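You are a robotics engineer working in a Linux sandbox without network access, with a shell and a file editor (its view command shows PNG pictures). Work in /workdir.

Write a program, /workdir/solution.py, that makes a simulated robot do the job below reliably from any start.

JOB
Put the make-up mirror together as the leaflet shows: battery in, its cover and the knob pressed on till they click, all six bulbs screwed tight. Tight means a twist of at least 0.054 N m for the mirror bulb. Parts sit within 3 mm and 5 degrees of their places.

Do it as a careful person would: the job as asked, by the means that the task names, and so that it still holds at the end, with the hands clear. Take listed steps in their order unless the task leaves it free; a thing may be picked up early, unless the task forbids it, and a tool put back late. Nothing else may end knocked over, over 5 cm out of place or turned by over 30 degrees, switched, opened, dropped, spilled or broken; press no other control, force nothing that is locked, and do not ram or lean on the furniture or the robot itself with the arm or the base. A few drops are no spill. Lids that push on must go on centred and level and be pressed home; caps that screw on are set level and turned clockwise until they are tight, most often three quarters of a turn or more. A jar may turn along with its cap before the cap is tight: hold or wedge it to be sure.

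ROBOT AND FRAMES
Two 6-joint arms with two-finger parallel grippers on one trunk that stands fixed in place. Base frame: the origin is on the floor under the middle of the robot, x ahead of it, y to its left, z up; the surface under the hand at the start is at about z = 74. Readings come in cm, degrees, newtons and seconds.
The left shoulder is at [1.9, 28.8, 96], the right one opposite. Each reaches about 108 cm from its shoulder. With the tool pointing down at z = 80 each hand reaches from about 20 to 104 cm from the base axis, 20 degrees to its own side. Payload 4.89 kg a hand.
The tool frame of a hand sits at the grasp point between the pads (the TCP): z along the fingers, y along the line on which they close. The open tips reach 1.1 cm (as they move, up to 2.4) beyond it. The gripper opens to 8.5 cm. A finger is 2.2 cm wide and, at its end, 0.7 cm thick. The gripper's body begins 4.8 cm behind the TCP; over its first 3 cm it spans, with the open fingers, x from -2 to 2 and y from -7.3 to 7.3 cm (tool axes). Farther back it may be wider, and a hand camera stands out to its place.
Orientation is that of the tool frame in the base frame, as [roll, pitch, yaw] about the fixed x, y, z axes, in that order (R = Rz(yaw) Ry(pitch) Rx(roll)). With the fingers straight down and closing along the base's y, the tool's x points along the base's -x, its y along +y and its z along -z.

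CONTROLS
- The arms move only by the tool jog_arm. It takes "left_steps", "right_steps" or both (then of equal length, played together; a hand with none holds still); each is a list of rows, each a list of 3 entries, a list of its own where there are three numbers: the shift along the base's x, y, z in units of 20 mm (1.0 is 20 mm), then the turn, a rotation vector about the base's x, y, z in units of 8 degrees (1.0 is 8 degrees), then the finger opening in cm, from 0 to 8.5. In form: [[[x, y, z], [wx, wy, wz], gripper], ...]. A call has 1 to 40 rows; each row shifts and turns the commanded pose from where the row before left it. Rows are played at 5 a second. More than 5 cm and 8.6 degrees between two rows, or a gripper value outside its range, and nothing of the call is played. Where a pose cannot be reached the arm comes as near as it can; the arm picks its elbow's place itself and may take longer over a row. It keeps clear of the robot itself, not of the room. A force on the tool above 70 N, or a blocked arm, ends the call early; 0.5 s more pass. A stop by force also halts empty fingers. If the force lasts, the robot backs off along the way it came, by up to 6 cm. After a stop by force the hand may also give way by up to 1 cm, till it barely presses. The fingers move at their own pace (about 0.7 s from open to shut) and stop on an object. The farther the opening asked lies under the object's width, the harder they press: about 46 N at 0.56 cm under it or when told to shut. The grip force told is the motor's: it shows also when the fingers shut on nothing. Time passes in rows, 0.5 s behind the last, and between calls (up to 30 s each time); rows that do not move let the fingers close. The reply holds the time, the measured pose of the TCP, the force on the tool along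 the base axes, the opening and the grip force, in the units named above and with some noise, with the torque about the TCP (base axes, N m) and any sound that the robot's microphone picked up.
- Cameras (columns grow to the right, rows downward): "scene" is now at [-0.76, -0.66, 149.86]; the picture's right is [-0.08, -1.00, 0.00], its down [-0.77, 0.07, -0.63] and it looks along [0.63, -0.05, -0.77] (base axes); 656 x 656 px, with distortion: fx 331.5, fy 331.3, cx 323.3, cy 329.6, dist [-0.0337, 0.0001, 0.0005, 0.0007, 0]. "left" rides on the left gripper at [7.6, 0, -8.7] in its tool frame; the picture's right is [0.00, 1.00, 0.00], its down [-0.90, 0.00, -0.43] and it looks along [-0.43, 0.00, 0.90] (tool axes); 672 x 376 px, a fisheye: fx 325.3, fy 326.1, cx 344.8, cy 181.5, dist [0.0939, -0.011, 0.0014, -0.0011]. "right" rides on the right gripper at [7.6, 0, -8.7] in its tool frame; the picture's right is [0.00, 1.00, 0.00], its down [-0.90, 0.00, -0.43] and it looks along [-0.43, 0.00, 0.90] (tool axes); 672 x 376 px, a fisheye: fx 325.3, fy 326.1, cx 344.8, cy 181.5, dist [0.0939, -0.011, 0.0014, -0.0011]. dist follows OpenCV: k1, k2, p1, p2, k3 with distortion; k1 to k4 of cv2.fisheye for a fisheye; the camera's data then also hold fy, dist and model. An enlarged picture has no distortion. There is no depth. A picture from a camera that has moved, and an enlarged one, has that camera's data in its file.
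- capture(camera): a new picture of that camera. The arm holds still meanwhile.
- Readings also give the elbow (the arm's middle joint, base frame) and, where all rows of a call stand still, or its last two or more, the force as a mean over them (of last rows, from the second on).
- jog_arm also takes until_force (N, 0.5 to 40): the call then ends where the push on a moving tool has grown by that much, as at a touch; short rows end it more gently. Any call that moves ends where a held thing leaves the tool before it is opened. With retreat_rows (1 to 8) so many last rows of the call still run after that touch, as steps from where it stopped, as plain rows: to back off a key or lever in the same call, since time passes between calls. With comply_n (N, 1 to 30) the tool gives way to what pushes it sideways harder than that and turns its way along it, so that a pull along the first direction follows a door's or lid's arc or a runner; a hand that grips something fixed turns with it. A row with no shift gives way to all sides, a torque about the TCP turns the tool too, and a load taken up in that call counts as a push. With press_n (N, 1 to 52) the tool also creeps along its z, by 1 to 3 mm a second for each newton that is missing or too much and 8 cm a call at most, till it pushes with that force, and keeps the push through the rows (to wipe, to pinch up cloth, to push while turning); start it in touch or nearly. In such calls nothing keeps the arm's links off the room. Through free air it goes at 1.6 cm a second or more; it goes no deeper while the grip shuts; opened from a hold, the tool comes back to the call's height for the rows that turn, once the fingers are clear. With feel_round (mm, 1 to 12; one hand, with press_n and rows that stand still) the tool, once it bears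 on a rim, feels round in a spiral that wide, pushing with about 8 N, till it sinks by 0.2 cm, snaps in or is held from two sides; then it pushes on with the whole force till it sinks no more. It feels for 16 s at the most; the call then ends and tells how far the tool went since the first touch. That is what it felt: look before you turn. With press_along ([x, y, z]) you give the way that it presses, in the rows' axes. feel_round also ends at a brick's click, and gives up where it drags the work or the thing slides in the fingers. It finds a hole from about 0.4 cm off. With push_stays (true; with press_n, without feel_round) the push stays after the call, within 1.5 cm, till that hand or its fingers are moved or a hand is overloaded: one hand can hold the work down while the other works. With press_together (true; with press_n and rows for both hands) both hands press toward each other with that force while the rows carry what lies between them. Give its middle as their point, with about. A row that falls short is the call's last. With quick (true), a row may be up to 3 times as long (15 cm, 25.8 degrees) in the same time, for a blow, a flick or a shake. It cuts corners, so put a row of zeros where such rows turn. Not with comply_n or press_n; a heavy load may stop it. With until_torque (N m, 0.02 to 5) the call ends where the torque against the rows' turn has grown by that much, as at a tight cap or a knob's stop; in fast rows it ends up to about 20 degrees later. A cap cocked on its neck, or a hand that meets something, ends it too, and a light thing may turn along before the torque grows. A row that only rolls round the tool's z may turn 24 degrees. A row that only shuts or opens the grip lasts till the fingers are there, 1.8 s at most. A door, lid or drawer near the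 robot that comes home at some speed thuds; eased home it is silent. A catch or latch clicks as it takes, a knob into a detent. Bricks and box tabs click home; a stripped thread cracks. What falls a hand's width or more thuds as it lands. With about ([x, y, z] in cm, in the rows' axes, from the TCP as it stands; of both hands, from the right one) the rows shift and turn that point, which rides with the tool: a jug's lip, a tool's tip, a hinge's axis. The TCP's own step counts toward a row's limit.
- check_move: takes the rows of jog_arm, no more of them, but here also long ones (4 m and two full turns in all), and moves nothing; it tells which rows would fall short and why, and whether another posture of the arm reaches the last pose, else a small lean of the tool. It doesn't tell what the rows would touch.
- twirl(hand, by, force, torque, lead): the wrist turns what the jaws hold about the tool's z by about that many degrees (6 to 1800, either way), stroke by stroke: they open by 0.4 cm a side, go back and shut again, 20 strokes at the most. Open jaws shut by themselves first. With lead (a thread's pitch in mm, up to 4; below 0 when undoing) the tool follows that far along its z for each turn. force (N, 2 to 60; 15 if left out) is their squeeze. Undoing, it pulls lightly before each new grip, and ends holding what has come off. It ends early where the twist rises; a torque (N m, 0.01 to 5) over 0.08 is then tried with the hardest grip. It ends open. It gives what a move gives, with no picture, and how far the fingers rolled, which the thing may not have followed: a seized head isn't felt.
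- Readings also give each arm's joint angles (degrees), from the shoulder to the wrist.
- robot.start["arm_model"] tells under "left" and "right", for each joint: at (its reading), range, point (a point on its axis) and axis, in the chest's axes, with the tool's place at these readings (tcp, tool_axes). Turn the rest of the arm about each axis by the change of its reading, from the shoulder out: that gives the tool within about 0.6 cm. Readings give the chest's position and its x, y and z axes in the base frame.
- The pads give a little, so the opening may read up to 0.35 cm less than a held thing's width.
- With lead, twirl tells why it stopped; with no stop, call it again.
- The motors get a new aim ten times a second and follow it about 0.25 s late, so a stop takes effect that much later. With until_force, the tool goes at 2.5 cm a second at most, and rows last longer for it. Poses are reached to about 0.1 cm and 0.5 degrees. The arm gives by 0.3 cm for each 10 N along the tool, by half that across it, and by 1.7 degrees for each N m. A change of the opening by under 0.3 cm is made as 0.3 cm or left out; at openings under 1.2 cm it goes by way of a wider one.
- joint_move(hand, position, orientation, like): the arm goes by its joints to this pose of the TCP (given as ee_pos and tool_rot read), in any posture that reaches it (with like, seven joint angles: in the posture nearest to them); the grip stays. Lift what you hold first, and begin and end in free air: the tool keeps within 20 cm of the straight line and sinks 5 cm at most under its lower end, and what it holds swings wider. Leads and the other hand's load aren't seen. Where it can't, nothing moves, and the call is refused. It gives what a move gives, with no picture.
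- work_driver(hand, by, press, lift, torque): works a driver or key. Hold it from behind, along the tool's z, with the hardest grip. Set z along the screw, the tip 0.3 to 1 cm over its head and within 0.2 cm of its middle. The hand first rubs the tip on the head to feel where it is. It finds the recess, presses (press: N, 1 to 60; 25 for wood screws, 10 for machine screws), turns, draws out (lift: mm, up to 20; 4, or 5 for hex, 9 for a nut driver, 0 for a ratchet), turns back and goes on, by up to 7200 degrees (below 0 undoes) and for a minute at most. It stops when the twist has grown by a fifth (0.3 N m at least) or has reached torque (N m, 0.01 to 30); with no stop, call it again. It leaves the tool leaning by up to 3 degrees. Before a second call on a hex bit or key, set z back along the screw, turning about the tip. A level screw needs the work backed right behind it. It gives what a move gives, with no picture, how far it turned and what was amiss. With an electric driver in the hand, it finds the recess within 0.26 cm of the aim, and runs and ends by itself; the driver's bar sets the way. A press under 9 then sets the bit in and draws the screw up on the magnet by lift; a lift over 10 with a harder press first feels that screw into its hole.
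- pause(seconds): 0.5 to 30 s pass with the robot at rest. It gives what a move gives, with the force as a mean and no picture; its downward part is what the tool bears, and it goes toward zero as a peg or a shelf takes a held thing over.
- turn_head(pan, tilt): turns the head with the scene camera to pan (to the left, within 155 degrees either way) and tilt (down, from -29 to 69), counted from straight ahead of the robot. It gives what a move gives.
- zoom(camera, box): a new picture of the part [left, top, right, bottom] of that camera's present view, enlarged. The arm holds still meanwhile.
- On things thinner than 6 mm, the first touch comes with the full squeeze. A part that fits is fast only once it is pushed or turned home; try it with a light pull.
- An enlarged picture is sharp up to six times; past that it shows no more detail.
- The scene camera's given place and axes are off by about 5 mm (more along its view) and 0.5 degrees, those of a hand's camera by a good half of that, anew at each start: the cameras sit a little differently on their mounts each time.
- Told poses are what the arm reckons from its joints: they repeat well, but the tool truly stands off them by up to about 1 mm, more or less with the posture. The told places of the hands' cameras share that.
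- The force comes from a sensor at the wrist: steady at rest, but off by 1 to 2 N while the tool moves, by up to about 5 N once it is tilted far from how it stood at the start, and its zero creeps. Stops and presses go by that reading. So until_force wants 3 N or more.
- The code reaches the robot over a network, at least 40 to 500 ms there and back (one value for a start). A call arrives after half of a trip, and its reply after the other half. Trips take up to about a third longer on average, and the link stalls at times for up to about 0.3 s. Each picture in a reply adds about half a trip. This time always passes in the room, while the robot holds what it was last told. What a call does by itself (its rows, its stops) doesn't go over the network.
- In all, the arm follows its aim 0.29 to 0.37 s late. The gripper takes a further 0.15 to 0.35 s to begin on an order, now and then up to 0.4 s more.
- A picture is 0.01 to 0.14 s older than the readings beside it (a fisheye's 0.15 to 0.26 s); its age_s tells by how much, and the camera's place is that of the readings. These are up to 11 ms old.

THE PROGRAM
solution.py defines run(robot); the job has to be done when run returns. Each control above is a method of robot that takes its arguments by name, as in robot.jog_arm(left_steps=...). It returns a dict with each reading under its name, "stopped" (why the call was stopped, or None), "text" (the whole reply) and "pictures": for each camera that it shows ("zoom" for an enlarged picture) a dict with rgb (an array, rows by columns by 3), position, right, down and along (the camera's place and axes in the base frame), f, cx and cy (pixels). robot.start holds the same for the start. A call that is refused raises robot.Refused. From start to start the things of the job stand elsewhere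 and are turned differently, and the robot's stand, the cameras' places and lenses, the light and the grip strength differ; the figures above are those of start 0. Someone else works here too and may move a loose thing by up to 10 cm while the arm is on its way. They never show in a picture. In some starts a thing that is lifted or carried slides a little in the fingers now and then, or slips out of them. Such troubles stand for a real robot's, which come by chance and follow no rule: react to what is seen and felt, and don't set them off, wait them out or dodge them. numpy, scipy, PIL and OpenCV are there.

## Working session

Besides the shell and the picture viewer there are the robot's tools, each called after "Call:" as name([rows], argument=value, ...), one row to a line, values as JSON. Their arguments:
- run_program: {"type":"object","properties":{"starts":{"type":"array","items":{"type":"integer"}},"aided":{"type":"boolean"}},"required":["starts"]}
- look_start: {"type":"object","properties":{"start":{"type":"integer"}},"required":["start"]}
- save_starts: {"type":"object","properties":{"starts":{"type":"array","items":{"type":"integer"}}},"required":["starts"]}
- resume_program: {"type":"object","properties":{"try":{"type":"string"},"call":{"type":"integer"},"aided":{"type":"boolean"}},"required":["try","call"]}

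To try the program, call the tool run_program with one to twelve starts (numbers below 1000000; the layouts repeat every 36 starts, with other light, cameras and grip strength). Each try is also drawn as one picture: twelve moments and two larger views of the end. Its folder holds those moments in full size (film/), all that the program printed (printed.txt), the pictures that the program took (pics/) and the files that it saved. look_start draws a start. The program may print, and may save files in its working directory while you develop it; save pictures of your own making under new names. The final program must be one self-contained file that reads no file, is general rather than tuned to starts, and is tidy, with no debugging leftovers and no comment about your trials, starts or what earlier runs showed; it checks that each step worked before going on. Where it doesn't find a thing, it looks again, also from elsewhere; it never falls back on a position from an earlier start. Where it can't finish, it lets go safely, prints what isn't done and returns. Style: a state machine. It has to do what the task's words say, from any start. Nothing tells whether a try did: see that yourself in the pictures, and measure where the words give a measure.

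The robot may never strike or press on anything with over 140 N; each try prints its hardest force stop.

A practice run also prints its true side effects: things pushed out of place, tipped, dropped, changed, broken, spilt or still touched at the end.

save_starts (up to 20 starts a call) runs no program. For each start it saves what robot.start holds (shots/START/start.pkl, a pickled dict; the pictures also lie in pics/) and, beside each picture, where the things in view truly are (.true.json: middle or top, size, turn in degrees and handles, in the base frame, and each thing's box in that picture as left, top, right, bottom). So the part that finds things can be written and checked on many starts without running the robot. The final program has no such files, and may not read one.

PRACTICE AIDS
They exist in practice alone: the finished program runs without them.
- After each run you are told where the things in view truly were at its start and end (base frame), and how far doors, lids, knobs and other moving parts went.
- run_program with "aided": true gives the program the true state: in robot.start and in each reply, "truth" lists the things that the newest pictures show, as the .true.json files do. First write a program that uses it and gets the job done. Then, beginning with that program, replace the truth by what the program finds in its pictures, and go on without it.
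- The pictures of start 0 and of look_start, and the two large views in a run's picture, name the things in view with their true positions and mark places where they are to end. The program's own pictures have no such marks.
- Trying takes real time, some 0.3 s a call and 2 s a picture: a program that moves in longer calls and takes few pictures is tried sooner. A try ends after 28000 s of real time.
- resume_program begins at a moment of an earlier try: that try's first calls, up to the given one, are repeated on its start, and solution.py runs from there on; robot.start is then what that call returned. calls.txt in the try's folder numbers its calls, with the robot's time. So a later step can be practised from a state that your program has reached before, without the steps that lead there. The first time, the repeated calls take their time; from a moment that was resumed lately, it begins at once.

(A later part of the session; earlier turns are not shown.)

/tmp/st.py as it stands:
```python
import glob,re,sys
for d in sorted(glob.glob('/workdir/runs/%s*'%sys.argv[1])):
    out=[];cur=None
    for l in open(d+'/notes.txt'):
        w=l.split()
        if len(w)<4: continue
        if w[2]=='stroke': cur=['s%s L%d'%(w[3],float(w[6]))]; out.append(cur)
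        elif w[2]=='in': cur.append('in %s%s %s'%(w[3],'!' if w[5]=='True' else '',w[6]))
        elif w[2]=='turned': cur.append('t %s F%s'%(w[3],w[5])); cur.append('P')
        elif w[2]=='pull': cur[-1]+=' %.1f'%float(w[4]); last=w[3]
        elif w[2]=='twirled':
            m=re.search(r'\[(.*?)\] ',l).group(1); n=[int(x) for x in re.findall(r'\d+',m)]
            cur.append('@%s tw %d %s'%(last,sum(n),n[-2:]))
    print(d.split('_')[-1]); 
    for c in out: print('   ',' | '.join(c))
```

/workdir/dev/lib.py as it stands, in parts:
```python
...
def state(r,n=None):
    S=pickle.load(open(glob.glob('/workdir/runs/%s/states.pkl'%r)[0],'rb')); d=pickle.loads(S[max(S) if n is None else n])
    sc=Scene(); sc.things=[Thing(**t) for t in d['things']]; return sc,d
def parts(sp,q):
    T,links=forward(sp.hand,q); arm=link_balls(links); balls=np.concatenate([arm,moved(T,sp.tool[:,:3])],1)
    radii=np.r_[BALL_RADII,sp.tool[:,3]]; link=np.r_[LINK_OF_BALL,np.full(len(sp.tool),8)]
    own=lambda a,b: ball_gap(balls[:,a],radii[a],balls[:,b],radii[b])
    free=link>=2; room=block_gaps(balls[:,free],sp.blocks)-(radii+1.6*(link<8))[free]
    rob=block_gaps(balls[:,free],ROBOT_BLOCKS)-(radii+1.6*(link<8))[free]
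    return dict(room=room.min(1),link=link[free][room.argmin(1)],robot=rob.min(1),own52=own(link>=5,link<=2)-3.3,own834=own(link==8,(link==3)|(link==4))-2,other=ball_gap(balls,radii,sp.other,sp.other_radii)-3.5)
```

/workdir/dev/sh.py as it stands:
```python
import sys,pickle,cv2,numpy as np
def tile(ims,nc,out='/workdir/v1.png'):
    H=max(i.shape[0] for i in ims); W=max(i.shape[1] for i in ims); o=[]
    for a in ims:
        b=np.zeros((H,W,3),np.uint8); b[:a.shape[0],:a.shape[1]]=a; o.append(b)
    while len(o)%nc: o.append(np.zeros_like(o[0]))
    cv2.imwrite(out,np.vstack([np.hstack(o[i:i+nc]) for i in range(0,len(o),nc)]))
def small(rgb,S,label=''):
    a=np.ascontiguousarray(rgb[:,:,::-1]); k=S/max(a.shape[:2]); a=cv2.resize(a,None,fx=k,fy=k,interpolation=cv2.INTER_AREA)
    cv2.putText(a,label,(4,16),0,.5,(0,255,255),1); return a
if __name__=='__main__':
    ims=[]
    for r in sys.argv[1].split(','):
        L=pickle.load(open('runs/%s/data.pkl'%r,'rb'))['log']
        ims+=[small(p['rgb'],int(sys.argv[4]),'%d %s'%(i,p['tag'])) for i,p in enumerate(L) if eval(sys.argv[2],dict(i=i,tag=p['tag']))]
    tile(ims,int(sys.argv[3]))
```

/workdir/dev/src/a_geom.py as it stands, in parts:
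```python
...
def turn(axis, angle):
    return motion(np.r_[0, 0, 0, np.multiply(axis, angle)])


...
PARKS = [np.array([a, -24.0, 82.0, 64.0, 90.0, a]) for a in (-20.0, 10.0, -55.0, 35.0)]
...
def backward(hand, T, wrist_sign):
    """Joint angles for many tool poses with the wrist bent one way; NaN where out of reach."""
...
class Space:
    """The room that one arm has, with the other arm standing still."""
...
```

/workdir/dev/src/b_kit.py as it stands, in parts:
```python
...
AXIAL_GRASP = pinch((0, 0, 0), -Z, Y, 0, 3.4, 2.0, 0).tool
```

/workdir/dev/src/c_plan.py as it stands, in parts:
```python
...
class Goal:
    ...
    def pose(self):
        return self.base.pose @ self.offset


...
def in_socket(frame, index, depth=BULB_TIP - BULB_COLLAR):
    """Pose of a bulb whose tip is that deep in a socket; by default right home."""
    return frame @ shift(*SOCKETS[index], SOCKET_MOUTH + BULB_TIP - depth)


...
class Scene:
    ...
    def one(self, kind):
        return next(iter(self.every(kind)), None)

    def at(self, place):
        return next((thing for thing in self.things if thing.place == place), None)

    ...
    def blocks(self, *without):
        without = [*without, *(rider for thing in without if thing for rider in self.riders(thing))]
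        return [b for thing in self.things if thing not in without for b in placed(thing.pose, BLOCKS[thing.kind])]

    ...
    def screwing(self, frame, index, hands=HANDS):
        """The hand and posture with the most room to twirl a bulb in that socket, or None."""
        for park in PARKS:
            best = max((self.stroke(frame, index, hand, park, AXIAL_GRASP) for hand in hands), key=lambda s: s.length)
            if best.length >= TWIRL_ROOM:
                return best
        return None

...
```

```bash
cd /workdir && grep -n "" runs/018_start3/notes.txt | cut -c1-200 | sed -n 140,200p
```

```text
140:552 c265 lowered 2.90 [-3.90 -0.70 -5.50] [] |fra err [-0.03 0.07 0.00] tilt 90/89
141:558 c266 felt -0.08 [-0.23 -0.14 -0.08 -0.19 -0.47 0.59] [-2.80 1.10 -3.60] [] |fra err [-0.05 0.05 0.02] tilt 90/90
142:564 c269 let go [-4.10 0.00 -2.30] [] |fra err [0.16 0.16 -0.00] tilt 90/89
143:564 c270 placed frame 0.73 0.21 [-0.15 -0.10 -0.09 -0.06 -0.01 -0.08] |fra err [-0.09 0.05 -0.09] tilt 90/90 #66
144:564 c270 take bulb left 0.00 0.00 1.00 -20.00 ('ring', 1)
145:582 c275 again bulb 0.85 [-0.00 -0.06 0.00 -0.05 -0.09 0.00] |bul err [-0.01 0.00 -0.02] tilt 0/0 #67
146:588 c278 gripped bulb 3.36 20.60 [-0.50 -0.70 1.10]
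147:590 c279 stroke 0 -1.00 300.00 330.00
148:605 c283 held bulb 0.59 0.59 [-0.01 0.00 -0.04 0.13 0.24 -0.07] [0.00 0.00 -0.05 0.12 0.18 -0.06] |bul err [-0.01 0.03 0.04] tilt 90/89 |bul err [-0.01 0.04 0.04] tilt 90/89 #68
149:605 c283 socket 0 0.67 [-0.08 -0.25 -0.05 -0.33 0.07 -0.14] |fra err [0.07 -0.05 -0.00] tilt 90/90 #69
150:605 c283  |fra err [0.07 -0.05 -0.00] tilt 90/90 #70
151:612 c287 in 0.41 0.54 False 3.21 |bul err [-0.07 0.07 -0.03] tilt 90/89 |fra err [-0.03 -0.05 -0.00] tilt 90/90
152:621 c289 turned 0.66 None 1.52 [] |bul err [-0.04 0.05 -0.00] tilt 90/89 |fra err [-0.13 -0.05 -0.00] tilt 89/90
153:624 c291 pull 0.53 0.84
154:626 c293 pull 0.44 2.38
155:638 c299 socket 0 0.70 [-0.08 0.12 -0.05 0.15 0.13 0.51] |fra err [-0.05 0.02 -0.06] tilt 90/89 #71
156:638 c299  |fra err [-0.05 0.02 -0.06] tilt 90/89 #72
157:744 c320 twirled 0 [120, 120, 120, 120, 120, (37, 'the twist at t'), (0, 'the twist at t')] 1.08 [] |bul err [-0.04 -0.01 -0.09] tilt 90/89 |fra err [-0.05 0.02 -0.06] tilt 90/89
158:748 c323 placed bulb 0.75 0.13 [0.02 0.12 0.04 0.24 0.23 -0.49] |bul err [-0.03 0.11 -0.06] tilt 90/89 #73
159:748 c323 take bulb left 0.00 0.00 1.00 -20.00 ('ring', 4)
160:762 c327 again bulb 0.84 [0.04 -0.05 0.00 0.10 -0.15 -0.00] |bul err [0.04 0.03 -0.02] tilt 0/0 #74
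161:768 c330 gripped bulb 3.36 20.30 [-0.20 -0.30 0.40]
162:770 c331 stroke 1 -1.00 315.00 330.00
163:783 c335 held bulb 0.64 0.58 [-0.01 0.01 -0.02 -0.09 0.30 0.07] [0.04 0.02 -0.07 -1.43 -2.20 0.09] |bul err [0.01 -0.02 -0.02] tilt 90/90 |bul err [-0.01 0.04 -0.00] tilt 90/92 #75
164:783 c335 socket 1 0.77 [0.01 0.08 0.00 -0.12 -0.03 -0.22] |fra err [-0.02 0.08 -0.06] tilt 90/90 #76
165:783 c335  |fra err [-0.02 0.08 -0.06] tilt 90/90 #77
166:793 c341 in 0.50 0.54 False 2.39 |bul err [0.01 0.08 0.02] tilt 90/90 |fra err [-0.02 0.08 -0.06] tilt 90/90
167:802 c343 turned 0.70 None 0.07 [] |bul err [-0.05 0.08 -0.02] tilt 90/89 |fra err [-0.02 0.08 -0.06] tilt 90/90
168:805 c345 pull 0.60 2.01
169:817 c351 socket 1 0.79 [-0.06 -0.02 -0.05 -0.03 0.02 -0.00] |fra err [0.02 0.07 -0.12] tilt 90/90 #78
170:817 c351  |fra err [0.02 0.07 -0.12] tilt 90/90 #79
171:924 c371 twirled 1 [120, 120, 120, 120, 120, (38, 'the twist at t'), (0, 'the twist at t')] 1.08 [] |bul err [-0.03 0.10 -0.07] tilt 90/90 |fra err [0.02 0.07 -0.12] tilt 90/90
172:928 c374 placed bulb 0.78 0.08 [-0.07 -0.02 0.03 0.43 0.35 -0.21] |bul err [-0.10 0.08 -0.06] tilt 90/89 #80
173:928 c374 take bulb left 0.00 0.00 1.00 -20.00 ('ring', 2)
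174:942 c378 again bulb 0.80 [-0.04 -0.14 0.01 -0.03 -0.24 0.00] |bul err [0.02 0.01 -0.01] tilt 0/0 #81
175:950 c382 gripped bulb 3.32 16.10 [-1.10 0.30 2.10]
176:952 c383 stroke 2 1.00 150.00 330.00
177:964 c387 held bulb 0.67 0.67 [-0.10 0.07 -0.04 -0.38 -0.00 -0.31] [-0.10 0.07 -0.05 -0.35 0.01 -0.31] |bul err [-0.02 0.05 -0.17] tilt 90/89 |bul err [-0.03 0.06 -0.17] tilt 90/89 #82
178:964 c387 socket 2 0.79 [-0.06 -0.03 0.04 0.14 -0.13 0.04] |fra err [-0.03 0.04 -0.10] tilt 90/90 #83
179:964 c387  |fra err [-0.03 0.04 -0.10] tilt 90/90 #84
180:975 c394 in 0.50 0.60 False 1.80 |bul err [0.00 0.09 -0.10] tilt 90/90 |fra err [-0.03 0.14 -0.10] tilt 90/90
181:984 c396 turned 0.74 None -0.74 [] |bul err [-0.09 -0.04 -0.05] tilt 90/90 |fra err [-0.23 0.04 -0.10] tilt 90/90
182:986 c398 pull 0.64 2.14
183:999 c404 socket 2 0.79 [-0.04 0.15 -0.02 -0.45 -0.50 0.20] |fra err [-0.02 0.05 -0.10] tilt 91/90 #85
184:999 c404  |fra err [-0.02 0.05 -0.10] tilt 91/90 #86
185:1104 c424 twirled 2 [120, 120, 120, 120, 120, (28, 'the twist at t'), (0, 'the twist at t')] 1.07 [] |bul err [-0.23 0.17 -0.16] tilt 90/90 |fra err [-0.12 0.15 -0.10] tilt 90/90
186:1108 c427 placed bulb 0.77 0.13 [0.12 -0.04 0.02 0.10 0.05 0.33] |bul err [-0.10 0.13 -0.14] tilt 90/90 #87
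187:1108 c427 take bulb left 0.00 0.00 1.00 -20.00 ('ring', 5)
188:1116 c430 again bulb 0.82 [0.04 -0.03 0.00 0.12 0.23 0.00] |bul err [0.09 0.05 -0.02] tilt 0/0 #88
189:1123 c433 gripped bulb 3.32 16.80 [-1.00 0.40 -0.50]
190:1125 c434 stroke 3 1.00 105.00 330.00
191:1132 c437 held bulb 0.62 0.61 [-0.15 0.09 -0.01 0.67 -0.22 0.33] [-0.17 0.08 0.02 0.48 -0.12 0.26] |bul err [0.05 0.11 -0.21] tilt 91/91 |bul err [0.09 0.11 -0.22] tilt 91/90 #89
192:1132 c437 socket 3 0.70 [0.11 -0.02 -0.06 0.48 0.37 -0.47] |fra err [0.00 0.10 -0.17] tilt 90/90 #90
193:1132 c437  |fra err [0.00 0.10 -0.17] tilt 90/90 #91
194:1144 c444 in 0.52 0.60 False 1.61 |bul err [0.08 0.08 -0.15] tilt 90/90 |fra err [0.00 0.10 -0.17] tilt 90/90
195:1152 c446 turned 0.70 None 2.57 [] |bul err [-0.11 -0.05 -0.03] tilt 90/90 |fra err [0.00 0.00 -0.17] tilt 90/90
196:1155 c448 pull 0.59 -1.62
197:1158 c450 pull 0.47 -0.02
198:1160 c452 pull 0.40 0.58
199:1163 c454 pull 0.26 1.97
200:1165 c456 pull 0.18 5.21
```

```bash
cd /workdir && python /tmp/st.py 018 | cut -c1-150
```

```text
start0
    s0 L330 | in 0.38! -0.21 | t 0.56 F0.87 | P 1.2 2.2 | @0.32 tw 638 [38, 0]
    s1 L330 | in 0.34! 0.21 | t 0.61 F-2.94 | P 4.3 | @0.53 tw 639 [38, 1]
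    s2 L330 | in 0.55 1.88 | t 0.72 F0.90 | P -0.9 0.6 1.4 2.3 | @0.30 tw 620 [19, 1]
    s3 L330 | in 0.49 0.66 | t 0.70 F1.70 | P -0.4 1.1 0.8 3.2 | @0.27 tw 646 [38, 8]
    s4 L330 | in 0.61 0.87 | t 0.84 F0.76 | P -0.3 1.1 3.1 | @0.53 tw 620 [19, 1]
    s5 L330 | in 0.59 0.98 | t 0.81 F1.48 | P -0.7 1.1 4.0 | @0.53 tw 639 [38, 1]
start1
    s0 L330 | in 0.39! 0.61 | t 0.53 F-0.12 | P 1.2 1.6 4.2 | @0.29 tw 640 [39, 1]
    s1 L330 | in 0.46 1.31 | t 0.65 F-0.71 | P 2.0 | @0.58 tw 640 [39, 1]
    s2 L330 | in 0.63 2.55 | t 0.84 F1.09 | P -0.2 0.3 1.9 3.9 | @0.45 tw 630 [29, 1]
    s3 L330 | in 0.56 0.93 | t 0.77 F2.05 | P -0.2 0.2 0.8 2.8 | @0.37 tw 640 [39, 1]
    s4 L330 | in 0.68 0.63 | t 0.84 F0.38 | P -0.0 1.2 2.7 | @0.53 tw 640 [39, 1]
    s5 L330 | in 0.52 1.35 | t 0.82 F1.34 | P -1.0 -0.1 2.4 | @0.45 tw 630 [29, 1]
start11
    s0 L330 | in 0.28! -0.20 | t 0.51 F3.16 | P -0.7 1.0 2.4 | @0.28 tw 637 [37, 0]
    s1 L330 | in 0.28! 0.79 | t 0.58 F-0.15 | P 0.9 2.5
start13
    s0 L330 | in 0.46 2.69 | t 0.80 F1.84 | P -0.5 0.2 2.3 | @0.53 tw 638 [38, 0]
    s1 L330 | in 0.46! 0.20 | t 0.70 F4.30 | P -0.3 1.5 2.7
start17
    s0 L330 | in 0.35! 0.73 | t 0.58 F3.59 | P -1.2 -0.3 2.9 | @0.32 tw 640 [39, 1]
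    s1 L180 | in 0.42 2.03 | t 0.67 F2.37 | P -0.3 0.0 2.1 | @0.40 tw 679 [78, 1]
    s2 L330 | in 0.27! 1.12 | t 0.55 F2.08 | P -1.2 0.5 2.4 | @0.29 tw 640 [39, 1]
    s3 L315 | in 0.39! -0.09 | t 0.70 F0.56 | P -0.1 2.3 | @0.51 tw 640 [39, 1]
    s4 L225 | in 0.59 2.01 | t 0.91 F1.26 | P 0.0 0.1 0.1 1.8 2.9 | @0.30 tw 640 [39, 1]
    s5 L315 | in 0.60 1.24 | t 0.92 F1.60 | P -0.1 -0.1 0.2 0.6 1.7 1.5 2.5 | @0.10 tw 646 [45, 1]
start19
    s0 L330 | in 0.45 3.31 | t 0.68 F3.97 | P -0.5 1.0 1.5 5.5 | @0.36 tw 639 [38, 1]
    s1 L330 | in 0.38! 0.04 | t 0.53 F2.06 | P -0.2 1.4 4.2 | @0.30 tw 639 [38, 1]
    s2 L315 | in 0.66 0.00 | t 0.70 F2.18 | P -0.4 0.5 2.4 | @0.43 tw 629 [28, 1]
    s3 L315 | in 0.65 0.96 | t 0.74 F2.33 | P -1.8 -0.7 2.4 | @0.50 tw 639 [38, 1]
    s4 L330 | in 0.76 0.56 | t 0.91 F1.08 | P -0.1 0.5 2.4 | @0.62 tw 629 [28, 1]
start2
    s0 L270 | in 0.26! 0.90 | t 0.54 F3.38 | P -0.6 0.2 4.1 | @0.33 tw 640 [39, 1]
    s1 L150 | in 0.53 2.11 | t 0.66 F2.86 | P -1.0 0.8 2.0 5.0 | @0.36 tw 730 [9, 1]
    s2 L315 | in 0.53 0.89 | t 0.84 F0.16 | P 0.9 2.3 | @0.67 tw 640 [39, 1]
    s3 L180 | in 0.54! 0.51 | t 0.73 F1.06 | P -0.2 2.3 | @0.57 tw 680 [79, 1]
    s4 L315 | in 0.48! 0.27 | t 0.73 F0.77 | P -0.1 1.5 4.9 | @0.54 tw 641 [40, 1]
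    s5 L315 | in 0.68 0.61 | t 0.85 F2.25 | P -1.6 -1.7 -1.8 -1.8 -1.7 -1.7 -1.8 -1.8
    s5 L315 | in 0.52 0.01 | t 0.52 F0.03 | P -0.0 0.0 0.1 0.1 0.1 0.1 0.1 0.1
    s5 L135 | in 0.28! 5.20 | t 0.38 F5.75 | P -4.2 -2.2 -1.3 -0.1 0.2 0.1 0.1 0.0
    s5 L135 | in 0.11! 4.40
    s5 L135 | in 0.63 1.91 | t 0.85 F0.48 | P -0.1 0.1 0.3 0.1 0.6 0.6 0.4 0.5
    s5 L150
start3
    s0 L330 | in 0.41 3.21 | t 0.66 F1.52 | P 0.8 2.4 | @0.44 tw 637 [37, 0]
    s1 L330 | in 0.50 2.39 | t 0.70 F0.07 | P 2.0 | @0.60 tw 638 [38, 0]
    s2 L330 | in 0.50 1.80 | t 0.74 F-0.74 | P 2.1 | @0.64 tw 628 [28, 0]
    s3 L330 | in 0.52 1.61 | t 0.70 F2.57 | P -1.6 -0.0 0.6 2.0 5.2 | @0.18 tw 638 [38, 0]
    s4 L330 | in 0.61 0.90 | t 0.85 F0.55 | P 0.2 1.4 3.1 | @0.52 tw 623 [23, 0]
    s5 L330 | in 0.67 0.83 | t 0.84 F1.81 | P -1.2 0.1 2.5 | @0.57 tw 629 [28, 1]
start4
    s0 L330 | in 0.43 1.32 | t 0.65 F1.97 | P -0.4 0.5 2.7 | @0.44 tw 641 [40, 1]
    s1 L330 | in 0.43! 0.54 | t 0.60 F2.53 | P -0.2 1.8 3.9 | @0.36 tw 641 [40, 1]
    s2 L330 | in 0.52 0.96 | t 0.77 F0.03 | P 0.9 1.1 2.0 | @0.46 tw 631 [30, 1]
    s3 L330 | in 0.55 0.49 | t 0.71 F2.35 | P -0.9 0.0 0.8 4.0 | @0.38 tw 663 [62, 1]
    s4 L330 | in 0.57 1.57 | t 0.77 F1.36 | P -0.2 1.7 2.9 | @0.54 tw 631 [30, 1]
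    s5 L330 | in 0.63 1.18 | t 0.83 F1.11 | P -0.6 -0.2 2.1 | @0.53 tw 641 [40, 1]
start5
    s0 L330 | in 0.45 2.42 | t 0.65 F1.69 | P -0.5 0.5 3.0 | @0.43 tw 638 [38, 0]
    s1 L330 | in 0.51 2.48 | t 0.69 F2.16 | P 0.3 2.5 | @0.60 tw 638 [38, 0]
    s2 L330 | in 0.55 1.04 | t 0.73 F1.75 | P 0.0 0.4 1.8 3.1 | @0.32 tw 639 [38, 1]
    s3 L330 | in 0.77 0.12 | t 0.85 F2.83 | P -1.2 0.2 3.2 | @0.68 tw 677 [76, 1]
    s4 L330 | in 0.66 1.35 | t 0.89 F1.52 | P -1.0 0.6 2.3 | @0.58 tw 628 [28, 0]
start6
    s0 L330 | in 0.37 2.57 | t 0.67 F2.02 | P -0.3 1.2 2.1 | @0.48 tw 639 [39, 0]
    s1 L180 | in 0.41! -3.00 | t 0.55 F-1.65 | P 1.6 3.1 | @0.39 tw 677 [77, 0]
    s2 L330 | in 0.34! 0.94 | t 0.62 F-0.24 | P 0.6 1.5 2.6 | @0.34 tw 629 [29, 0]
    s3 L315 | in 0.53 1.77 | t 0.86 F1.21 | P 0.4 1.6 2.5 | @0.54 tw 639 [39, 0]
    s4 L225 | in 0.62 1.25 | t 0.95 F1.33 | P -1.1 -0.8 0.5 2.3 | @0.51 tw 639 [39, 0]
    s5 L255 | in 0.63! 0.70 | t 0.88 F2.11 | P -1.3 0.8 1.0 1.6 1.6 1.9 1.9 3.4 | @-0.10 tw 644 [44, 0]
start8
```

```bash
cd /workdir && grep -v "^[0-9]* c[0-9]*  |" runs/018_start11/notes.txt | tail -32 | cut -c1-170 | head -24; grep -n "" runs/018_start11/calls.txt | tail -3; python - <<'E'
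exec(open('dev/lib.py').read())
for r in ('018_start11','018_start13'):
    sc,d=state(r); fr=sc.one('frame'); print(r,fr.pose[:3,3],d['hand'])
    for idx in (0,1):
        p=sc.screwing(fr.pose,idx); print(idx,p.hand,p.sign,p.start,p.length)
        sp=Space('left',sc.blocks(sc.at(('socket',idx))),PARKS[0],4.9)
        for sign in (1,-1):
          for depth in (1.2,-1.5,-2.5,-3.5,-4.5):
            T=in_socket(fr.pose,idx,depth)@turn(Z,-p.start-150)@AXIAL_GRASP
            q=backward('left',T,sign); pr=parts(sp,q) if not np.isnan(q).any() else {}
            print('  ',sign,depth,q[0].round(0),{k:round(float(v[0]),1) for k,v in pr.items()})
E
```

```text
588 c238 stroke 0 -1.00 285.00 330.00
598 c241 held bulb 0.66 0.66 [-0.05 -0.02 -0.04 0.25 0.35 -0.03] [-0.04 -0.02 -0.05 0.26 0.31 -0.05] |bul err [-0.04 -0.06 0.01] tilt 90/89 |bul err [-0.05 -0.05 0.01] ti
598 c241 socket 0 0.65 [0.36 -0.27 -0.04 -0.03 -0.06 -1.40] |fra err [0.12 -0.08 -0.04] tilt 90/90 #59
607 c245 in 0.28 0.54 True -0.20 |bul err [-0.11 -0.04 -0.06] tilt 91/90 |fra err [0.22 -0.08 -0.04] tilt 91/90
616 c247 turned 0.51 None 3.16 [] |bul err [-0.06 0.02 0.03] tilt 90/90 |fra err [0.12 -0.08 -0.04] tilt 90/90
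619 c249 pull 0.44 -0.74
622 c251 pull 0.38 0.98
625 c253 pull 0.28 2.36
639 c259 socket 0 0.73 [-0.12 -0.03 -0.03 -0.03 -0.06 0.26] |fra err [-0.07 -0.11 -0.06] tilt 90/90 #61
753 c280 twirled 0 [120, 120, 120, 120, 120, (37, 'the twist at t'), (0, 'the twist at t')] 1.08 [] |bul err [0.01 -0.16 -0.07] tilt 90/90 |fra err [0.03 -0.11 -0.06] til
758 c283 placed bulb 0.78 0.11 [-0.10 0.04 0.02 0.07 -0.21 -0.06] |bul err [-0.09 -0.12 -0.05] tilt 90/90 #63
758 c283 take bulb left 0.00 0.00 1.00 -20.00 ('ring', 5)
769 c286 again bulb 0.82 [0.10 -0.05 0.00 -0.03 0.02 -0.00] |bul err [0.01 -0.06 -0.02] tilt 0/0 #64
778 c290 gripped bulb 3.35 18.10 [-0.30 0.40 2.20]
781 c291 stroke 1 -1.00 210.00 330.00
791 c295 held bulb 0.68 0.68 [-0.01 0.00 -0.03 -0.24 0.03 -0.02] [-0.01 0.00 -0.04 -0.22 -0.02 -0.02] |bul err [-0.12 -0.09 0.02] tilt 90/90 |bul err [-0.13 -0.09 0.02] t
791 c295 socket 1 0.78 [0.02 0.04 0.01 -0.14 -0.09 -0.04] |fra err [0.05 -0.06 -0.06] tilt 90/90 #66
805 c302 in 0.28 0.54 True 0.79 |bul err [-0.08 -0.07 -0.03] tilt 91/90 |fra err [0.15 -0.06 -0.06] tilt 90/90
814 c304 turned 0.58 None -0.15 [] |bul err [-0.09 0.02 0.00] tilt 90/89 |fra err [0.05 0.04 -0.06] tilt 90/90
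817 c306 pull 0.53 0.89
820 c308 pull 0.45 2.45
826 c311 SETBACK screw_bulbs there is no free way for the left arm
826 c311 SETBACK screw_bulbs there is no free way for the left arm
826 c311 SETBACK screw_bulbs there is no free way for the left arm
309:309 821.9 s jog_arm
310:310 824.4 s jog_arm
311:311 826.5 s jog_arm
018_start11 [58.13 52.64 94.84] left
0 left -1.0 285.0 330.0
   1 1.2 [ -66.   64.  133.  -72.   23. -164.] {'room': -3.7, 'link': 6.0, 'robot': 4.3, 'own52': 6.6, 'own834': 12.9, 'other': 47.8}
   1 -1.5 [ -71.   66.  135.  -68.   18. -164.] {'room': -3.7, 'link': 6.0, 'robot': 2.7, 'own52': 5.3, 'own834': 13.3, 'other': 49.3}
   1 -2.5 [ -74.   66.  136.  -66.   15. -164.] {'room': -3.7, 'link': 6.0, 'robot': 2.2, 'own52': 4.8, 'own834': 13.4, 'other': 49.9}
   1 -3.5 [ -76.   67.  137.  -65.   13. -164.] {'room': -3.7, 'link': 6.0, 'robot': 1.6, 'own52': 4.2, 'own834': 13.6, 'other': 50.6}
   1 -4.5 [ -78.   68.  138.  -63.   10. -164.] {'room': -3.7, 'link': 6.0, 'robot': 1.0, 'own52': 3.6, 'own834': 13.7, 'other': 51.3}
   -1 1.2 [-66.  24. 142.  76. -23.  16.] {'room': 1.6, 'link': 8.0, 'robot': 9.3, 'own52': 11.4, 'own834': 15.3, 'other': 47.8}
   -1 -1.5 [-71.  23. 146.  79. -18.  16.] {'room': 3.8, 'link': 8.0, 'robot': 7.2, 'own52': 9.4, 'own834': 15.5, 'other': 49.3}
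   -1 -2.5 [-74.  22. 147.  80. -15.  16.] {'room': 4.7, 'link': 8.0, 'robot': 6.5, 'own52': 8.7, 'own834': 15.6, 'other': 49.9}
   -1 -3.5 [-76.  22. 148.  81. -13.  16.] {'room': 5.6, 'link': 8.0, 'robot': 5.9, 'own52': 8.0, 'own834': 15.6, 'other': 50.6}
   -1 -4.5 [-78.  21. 149.  82. -10.  16.] {'room': 5.2, 'link': 7.0, 'robot': 5.2, 'own52': 7.3, 'own834': 15.7, 'other': 51.3}
1 left -1.0 285.0 330.0
   1 1.2 [ -44.   71.  142.  -57.   45. -165.] {'room': -3.6, 'link': 6.0, 'robot': -2.9, 'own52': 1.5, 'own834': 9.1, 'other': 42.6}
   1 -1.5 [ -51.   75.  145.  -49.   38. -165.] {'room': -6.6, 'link': 5.0, 'robot': -6.6, 'own52': -0.3, 'own834': 10.6, 'other': 44.1}
   1 -2.5 [ -54.   77.  146.  -46.   35. -164.] {'room': -7.2, 'link': 5.0, 'robot': -7.2, 'own52': -1.2, 'own834': 11.6, 'other': 44.8}
   1 -3.5 [ -58.   80.  148.  -42.   31. -164.] {'room': -8.0, 'link': 5.0, 'robot': -8.0, 'own52': -2.1, 'own834': 12.5, 'other': 45.7}
   1 -4.5 [ -62.   83.  149.  -38.   27. -164.] {'room': -8.5, 'link': 5.0, 'robot': -8.5, 'own52': -2.8, 'own834': 13.0, 'other': 46.7}
   -1 1.2 [-44.  20. 154.  84. -45.  15.] {'room': 1.6, 'link': 8.0, 'robot': 8.3, 'own52': 4.9, 'own834': 14.1, 'other': 42.6}
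   -1 -1.5 [-51.  19. 159.  88. -38.  15.] {'room': 3.8, 'link': 8.0, 'robot': 6.1, 'own52': 1.8, 'own834': 14.6, 'other': 44.1}
   -1 -2.5 [-54.  19. 160.  90. -35.  16.] {'room': 4.7, 'link': 8.0, 'robot': 5.3, 'own52': 0.5, 'own834': 14.8, 'other': 44.8}
   -1 -3.5 [-58.  19. 162.  92. -31.  16.] {'room': 4.6, 'link': 7.0, 'robot': 4.6, 'own52': -0.8, 'own834': 14.9, 'other': 45.7}
   -1 -4.5 [-62.  20. 165.  95. -27.  16.] {'room': 3.9, 'link': 7.0, 'robot': 3.9, 'own52': -2.2, 'own834': 15.1, 'other': 46.7}
018_start13 [57.01 58.1  94.83] left
0 left -1.0 285.0 330.0
   1 1.2 [ -72.   63.  130.  284.   19. -164.] {'room': -3.8, 'link': 6.0, 'robot': 7.2, 'own52': 8.0, 'own834': 13.2, 'other': 49.4}
   1 -1.5 [ -77.   64.  132.  -73.   14. -164.] {'room': -3.7, 'link': 6.0, 'robot': 5.7, 'own52': 6.7, 'own834': 13.5, 'other': 50.8}
   1 -2.5 [ -79.   65.  133.  -71.   12. -164.] {'room': -3.7, 'link': 6.0, 'robot': 5.2, 'own52': 6.3, 'own834': 13.6, 'other': 51.4}
   1 -3.5 [ -81.   65.  134.  -70.   10. -164.] {'room': -3.7, 'link': 6.0, 'robot': 4.8, 'own52': 5.9, 'own834': 13.7, 'other': 52.0}
   1 -4.5 [ -83.   65.  135.  -68.    7. -163.] {'room': -3.7, 'link': 6.0, 'robot': 4.5, 'own52': 5.6, 'own834': 13.8, 'other': 52.6}
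   -1 1.2 [-72.  25. 139.  74. -19.  16.] {'room': 1.6, 'link': 8.0, 'robot': 9.9, 'own52': 13.2, 'own834': 15.5, 'other': 49.4}
   -1 -1.5 [-77.  24. 142.  76. -14.  16.] {'room': 3.8, 'link': 8.0, 'robot': 8.6, 'own52': 11.6, 'own834': 15.6, 'other': 50.8}
   -1 -2.5 [-79.  23. 143.  77. -12.  16.] {'room': 4.7, 'link': 8.0, 'robot': 8.1, 'own52': 11.0, 'own834': 15.6, 'other': 51.4}
   -1 -3.5 [-81.  23. 144.  78. -10.  16.] {'room': 5.5, 'link': 8.0, 'robot': 7.6, 'own52': 10.3, 'own834': 15.7, 'other': 52.0}
   -1 -4.5 [-83.  23. 145.  79.  -7.  17.] {'room': 5.5, 'link': 8.0, 'robot': 7.1, 'own52': 9.7, 'own834': 15.7, 'other': 52.6}
1 left -1.0 285.0 330.0
   1 1.2 [ -55.   70.  141.  -58.   36. -164.] {'room': -3.8, 'link': 6.0, 'robot': -3.2, 'own52': 1.7, 'own834': 10.6, 'other': 45.1}
   1 -1.5 [ -62.   75.  145.  -50.   28. -164.] {'room': -5.4, 'link': 4.0, 'robot': -5.4, 'own52': 0.0, 'own834': 12.4, 'other': 46.9}
   1 -2.5 [ -66.   76.  146.  -47.   25. -164.] {'room': -6.4, 'link': 5.0, 'robot': -6.4, 'own52': -0.8, 'own834': 13.0, 'other': 47.8}
   1 -3.5 [ -69.   78.  147.  -44.   21. -164.] {'room': -7.6, 'link': 5.0, 'robot': -7.6, 'own52': -1.6, 'own834': 13.4, 'other': 48.8}
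   1 -4.5 [ -74.   81.  148.  -41.   17. -164.] {'room': -8.4, 'link': 5.0, 'robot': -8.4, 'own52': -2.4, 'own834': 13.9, 'other': 49.9}
   -1 1.2 [-55.  20. 153.  84. -36.  16.] {'room': 1.6, 'link': 8.0, 'robot': 7.6, 'own52': 5.2, 'own834': 14.7, 'other': 45.1}
   -1 -1.5 [-62.  19. 158.  87. -28.  16.] {'room': 3.8, 'link': 8.0, 'robot': 5.4, 'own52': 2.3, 'own834': 15.1, 'other': 46.9}
   -1 -2.5 [-66.  19. 160.  89. -25.  16.] {'room': 4.7, 'link': 7.0, 'robot': 4.7, 'own52': 1.1, 'own834': 15.2, 'other': 47.8}
   -1 -3.5 [-69.  19. 161.  91. -21.  16.] {'room': 4.0, 'link': 7.0, 'robot': 4.0, 'own52': -0.1, 'own834': 15.4, 'other': 48.8}
   -1 -4.5 [-74.  19. 163.  93. -17.  16.] {'room': 3.3, 'link': 6.0, 'robot': 3.3, 'own52': -1.4, 'own834': 15.5, 'other': 49.9}
```

```bash
cd /workdir && for s in 0 1 2 3 4 5 6 8 11 13 17 19; do grep -A3 "held frame" runs/018_start$s/notes.txt | grep -E "base foot|lowered|felt" | cut -c1-140 | sed "s/^/$s: /"; grep -E "felt.*fra|placed frame" runs/018_start$s/notes.txt | cut -c1-150| sed "s/^/$s: /"; done; cat dev/show2.py
```

```text
0: 515 c225 base foot 0.04 [0.00 0.00 0.00 0.00 0.00 0.00] |foo err [0.01 -0.02 -0.00] tilt 0/0 #50
0: 524 c230 lowered 2.66 [-1.10 -2.00 -2.70] [] |fra err [-0.02 0.14 -0.04] tilt 90/89
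0: 528 c231 felt -0.17 [-0.04 0.10 -0.17 -0.59 -0.54 -0.02] [-1.60 -1.90 0.60] [] |fra err [0.01 0.12 -0.08] tilt 91/90
0: 535 c235 placed frame 0.76 0.15 [-0.21 0.19 -0.04 -0.35 -0.64 0.28] |fra err [-0.22 0.19 -0.05] tilt 90/90 #51
1: 488 c223 base foot -0.27 [-0.09 0.09 0.00 0.00 0.00 0.01] |foo err [-0.05 0.03 -0.00] tilt 0/0 #57
1: 496 c228 lowered 2.83 [-2.80 -0.70 -4.40] [] |fra err [-0.04 -0.06 0.03] tilt 90/89
1: 501 c229 felt -0.35 [-0.07 0.12 -0.35 0.06 -0.38 0.18] [-2.70 -1.00 -1.70] [] |fra err [-0.05 -0.01 -0.04] tilt 90/90
1: 507 c233 placed frame 0.76 0.14 [-0.09 0.11 -0.06 0.03 -0.22 0.12] |fra err [-0.09 -0.01 -0.06] tilt 90/90 #58
2: 520 c257 base foot 0.02 [-0.05 -0.10 0.00 0.00 0.00 -0.03] |foo err [-0.04 -0.10 -0.00] tilt 0/0 #63
2: 531 c262 lowered 0.04 [0.00 2.70 -7.40] [] |fra err [-0.01 -0.01 0.04] tilt 90/89
2: 535 c265 placed frame 0.75 0.05 [-0.06 -0.02 0.03 0.05 -0.11 0.08] |fra err [-0.05 -0.01 0.03] tilt 90/90 #64
3: 546 c262 base foot 0.32 [0.00 0.00 0.00 0.00 0.00 0.00] |foo err [0.10 0.20 -0.00] tilt 0/0 #65
3: 552 c265 lowered 2.90 [-3.90 -0.70 -5.50] [] |fra err [-0.03 0.07 0.00] tilt 90/89
3: 558 c266 felt -0.08 [-0.23 -0.14 -0.08 -0.19 -0.47 0.59] [-2.80 1.10 -3.60] [] |fra err [-0.05 0.05 0.02] tilt 90/90
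3: 564 c270 placed frame 0.73 0.21 [-0.15 -0.10 -0.09 -0.06 -0.01 -0.08] |fra err [-0.09 0.05 -0.09] tilt 90/90 #66
4: 519 c241 base foot 0.61 [-0.07 0.07 0.00 0.00 0.00 0.02] |foo err [-0.05 -0.14 -0.00] tilt 0/0 #56
4: 527 c246 lowered 2.79 [0.90 0.20 1.70] [] |fra err [-0.03 -0.14 0.09] tilt 90/90
4: 531 c247 felt -0.05 [0.16 0.04 -0.05 0.40 0.72 -0.21] [-1.40 0.00 1.10] [] |fra err [-0.02 -0.12 0.06] tilt 89/89
4: 536 c251 placed frame 0.77 0.26 [-0.14 0.55 0.16 -1.76 -0.67 -0.08] |fra err [-0.09 -0.15 0.05] tilt 92/91 #57
5: 519 c213 base foot 0.00 [0.02 -0.02 0.00 0.00 0.00 -0.01] |foo err [0.05 0.04 -0.00] tilt 0/0 #54
5: 522 c215 base foot 0.00 [0.00 0.00 0.00 0.00 0.00 0.00] |foo err [0.04 0.05 -0.00] tilt 0/0 #56
5: 530 c219 lowered 1.51 [-4.10 3.60 -6.00] [] |fra err [-0.06 0.10 -0.09] tilt 90/89
5: 536 c220 felt -1.61 [-0.09 0.01 -1.61 -0.25 0.22 -0.18] [-2.80 4.40 -3.40] [] |fra err [-0.06 0.06 -0.11] tilt 90/90
5: 542 c224 placed frame 0.79 0.16 [-0.09 0.07 -0.08 -0.35 0.26 -0.23] |fra err [-0.11 0.17 -0.08] tilt 90/90 #57
6: 746 c326 base foot 0.00 [0.00 0.00 0.00 0.00 0.00 0.00] |foo err [-0.07 0.07 -0.00] tilt 0/0 #77
6: 755 c328 lowered -0.14 [1.00 -0.20 -4.60] [] |fra err [-0.15 -0.01 -0.04] tilt 89/89
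6: 760 c331 placed frame 0.76 0.06 [-0.05 -0.05 -0.05 0.15 -0.17 0.09] |fra err [-0.10 0.02 -0.05] tilt 90/90 #78
8: 416 c202 base foot 0.67 [0.44 -0.43 0.00 0.00 0.00 -0.08] |foo err [0.42 -0.40 -0.00] tilt 0/0 #48
8: 423 c207 lowered 3.26 [-0.60 -2.20 -0.80] [] |fra err [-0.12 0.08 -0.04] tilt 90/89
8: 434 c208 felt -0.17 [-0.57 0.47 -0.17 0.33 0.69 -0.10] [-0.50 -1.90 -0.10] [] |fra err [-0.07 0.07 -0.07] tilt 89/89
8: 440 c212 placed frame 0.70 0.80 [-0.69 0.70 -0.05 -0.91 -0.41 -0.02] |fra err [-0.29 0.20 -0.06] tilt 90/90 #49
11: 524 c220 base foot 0.00 [0.00 0.00 0.00 0.00 0.00 0.00] |foo err [0.05 -0.08 -0.00] tilt 0/0 #55
11: 534 c225 lowered 2.71 [3.10 0.10 0.40] [] |fra err [-0.08 -0.10 0.01] tilt 90/90
11: 559 c226 felt -0.38 [0.04 -0.25 -0.38 -0.25 -0.48 -1.97] [3.50 -1.30 6.00] [] |fra err [-0.09 -0.07 -0.08] tilt 90/90
11: 565 c230 placed frame 0.79 0.32 [0.00 -0.32 -0.03 0.03 -0.13 -2.18] |fra err [-0.04 -0.07 -0.03] tilt 90/90 #56
13: 653 c297 base foot 0.00 [0.00 0.00 0.00 0.00 0.00 0.00] |foo err [0.05 0.06 -0.00] tilt 0/0 #74
13: 662 c302 lowered 2.80 [-0.80 -1.10 -4.00] [] |fra err [0.02 0.14 0.00] tilt 90/89
13: 684 c303 felt -0.34 [-0.07 -0.11 -0.34 -0.58 -1.49 1.23] [0.70 -0.70 5.10] [] |fra err [-0.27 0.05 -0.06] tilt 90/91
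13: 690 c307 placed frame 0.76 0.08 [-0.04 -0.06 -0.03 -0.08 -0.07 0.37] |fra err [0.01 0.12 -0.03] tilt 90/90 #75
17: 509 c252 base foot 0.00 [0.00 0.00 0.00 0.00 0.00 0.00] |foo err [-0.05 0.03 -0.00] tilt 0/0 #60
17: 520 c257 lowered -0.15 [-0.80 2.30 -3.60] [] |fra err [-0.15 -0.09 -0.05] tilt 90/89
17: 525 c260 placed frame 0.77 0.08 [0.03 -0.09 -0.04 0.09 0.09 -0.13] |fra err [-0.02 -0.09 -0.04] tilt 90/89 #61
19: 504 c235 base foot 0.00 [0.00 0.00 0.00 0.00 0.00 0.00] |foo err [0.02 -0.02 -0.00] tilt 0/0 #56
19: 508 c237 lowered 2.74 [-2.50 1.00 -5.40] [] |fra err [-0.06 -0.04 -0.06] tilt 90/90
19: 515 c238 felt -0.38 [-0.10 0.04 -0.38 -0.13 -0.16 -0.20] [-2.20 0.90 -2.00] [] |fra err [-0.14 0.00 -0.08] tilt 90/90
19: 520 c242 placed frame 0.77 0.15 [-0.07 0.02 -0.08 0.20 0.22 -0.15] |fra err [-0.10 -0.03 -0.07] tilt 90/89 #57
exec(open('/workdir/dev/lib.py').read())
S=int(sys.argv[1]); cols=int(sys.argv[2]); ims=[]; cache={}
os.system("rm -f /workdir/v1.png")
for a in sys.argv[3:]:
    r,idx=a.split(':'); L=cache.setdefault(r,None) or loadlog(r); cache[r]=L
    for i in idx.split(','):
        raw=i.endswith('r'); i=int(i.rstrip('r')); p=L[i]; v=mkv(p); k=S/max(p['rgb'].shape[:2])
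        im=cv2.resize(p['rgb'][:,:,::-1],None,fx=k,fy=k,interpolation=cv2.INTER_AREA if k<1 else cv2.INTER_CUBIC); im=(255*(im/255.)**.75).astype(np.uint8)
        for kind,T in ([] if raw else p['items'][:1]):
            for u in Outline(v,SHAPE[kind],T,(),200).pixels: cv2.circle(im,tuple(int(round(x)) for x in (u+.5)*k-.5),1 if S>450 else 0,(0,0,255),-1)
        cv2.putText(im,'%s %d %s'%(r[-2:],i,p['tag'][:30]),(4,16),0,.5,(0,255,255),1)
        ims.append(cv2.copyMakeBorder(im,0,max(S-im.shape[0],0),0,max(S-im.shape[1],0),0)[:S,:S])
tile(ims,cols)
```

```bash
cd /workdir && cat > /tmp/ring.py <<'E'
import glob,re,sys,numpy as np
for d in sorted(glob.glob('/workdir/runs/%s*'%sys.argv[1])):
    out=[];cur=None;ab=None
    for l in open(d+'/notes.txt'):
        w=l.split()
        if len(w)<4: continue
        if w[2]=='take': cur=[]; out.append(cur)
        if '|bul' not in l: continue
        v=lambda s: np.array([float(x) for x in re.search(r'\[(.*?)\]',s).group(1).split()])
        if w[2]=='above': ab=v(l)
        if w[2] in('lowered','felt') and re.search(r'tilt \d/',l): 
            f=v(l)-ab; cur.append(w[2][0]+w[3]+('' if float(w[3])<.55 else '(%.1f,%.1f)'%(np.hypot(*f[:2]),f[2])))
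    print(d.split('_')[-1],' | '.join(' '.join(c) for c in out if c))
E
python /tmp/ring.py 018; python dev/show2.py 420 3 018_start19:11,28 018_start6:40,41 2>&1 | tail -1; grep -n "held bulb 0.[012]" runs/018_start6/notes.txt runs/018_start17/notes.txt | cut -c1-60,200-300 | head
```

```text
start0 l0.06 | l0.05 | l0.02 | l0.21 | l0.98(0.9,0.6) l0.01 | l0.89(0.4,0.6) l1.00(0.3,0.7) l0.91(0.9,0.4) l-0.07
start1 l0.04 | l0.05 | l0.04 | l0.04 | l1.00(0.9,0.9) l0.05 | l0.02
start11 l0.02 | l0.01 | l0.01 | l0.95(0.9,1.0) l-0.05
start13 l0.01 | l0.92(0.8,-0.1) l-0.01 | l0.01 | l-0.02 | l0.93(0.7,-0.1) l-0.04 | l0.93(0.4,0.1) l-0.03
start17 l0.96(0.5,0.5) l-0.00 | l-0.02 | l0.03 | l0.03 | l0.89(0.0,0.4) l0.96(1.0,0.0) l0.94(1.7,1.8) l0.98(0.2,0.7) l1.02(0.2,-0.3) l-0.02
start19 l0.00 | l0.02 | l-0.00 | l-0.06 | l0.03
start2 l1.03(0.9,0.2) l0.04 | l0.93(0.2,-0.9) l-0.01 | l0.02 | l-0.03 | l0.09 | l-0.01 | l0.05
start3 l0.04 | l0.86(3.6,-1.0) l0.07 | l0.02 | l0.06 | l0.87(0.4,-1.9) l-0.06 | l-0.02
start4 l0.01 | l0.04 | l0.04 | l0.01 | l0.06 | l0.94(0.4,0.1) l0.11
start5 l-0.02 | l0.06 | l0.05 | l0.04 | l0.04
start6 l0.01 | l1.01(1.3,0.2) l0.99(0.7,0.4) l1.05(0.7,0.8) l1.03(0.9,-0.1) l0.98(1.4,0.9) l0.02 | l0.05 | l0.02 | l1.00(0.6,0.9) l-0.02
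start8 l0.10 | l0.10 | l0.03 | l0.03 | l0.13
runs/018_start6/notes.txt:119:543 c239 held bulb 0.20 0.22 [7 #55
runs/018_start6/notes.txt:121:545 c241 held bulb 0.20 0.21 [8 #56
runs/018_start6/notes.txt:123:548 c243 held bulb 0.20 0.21 [#57
runs/018_start6/notes.txt:125:551 c245 held bulb 0.19 0.19 [7 #58
runs/018_start17/notes.txt:81:321 c163 held bulb 0.19 0.20 [8
runs/018_start17/notes.txt:83:323 c165 held bulb 0.20 0.24 [9
runs/018_start17/notes.txt:85:325 c167 held bulb 0.20 0.22 [ #40
runs/018_start17/notes.txt:87:327 c169 held bulb 0.20 0.22 [1
```

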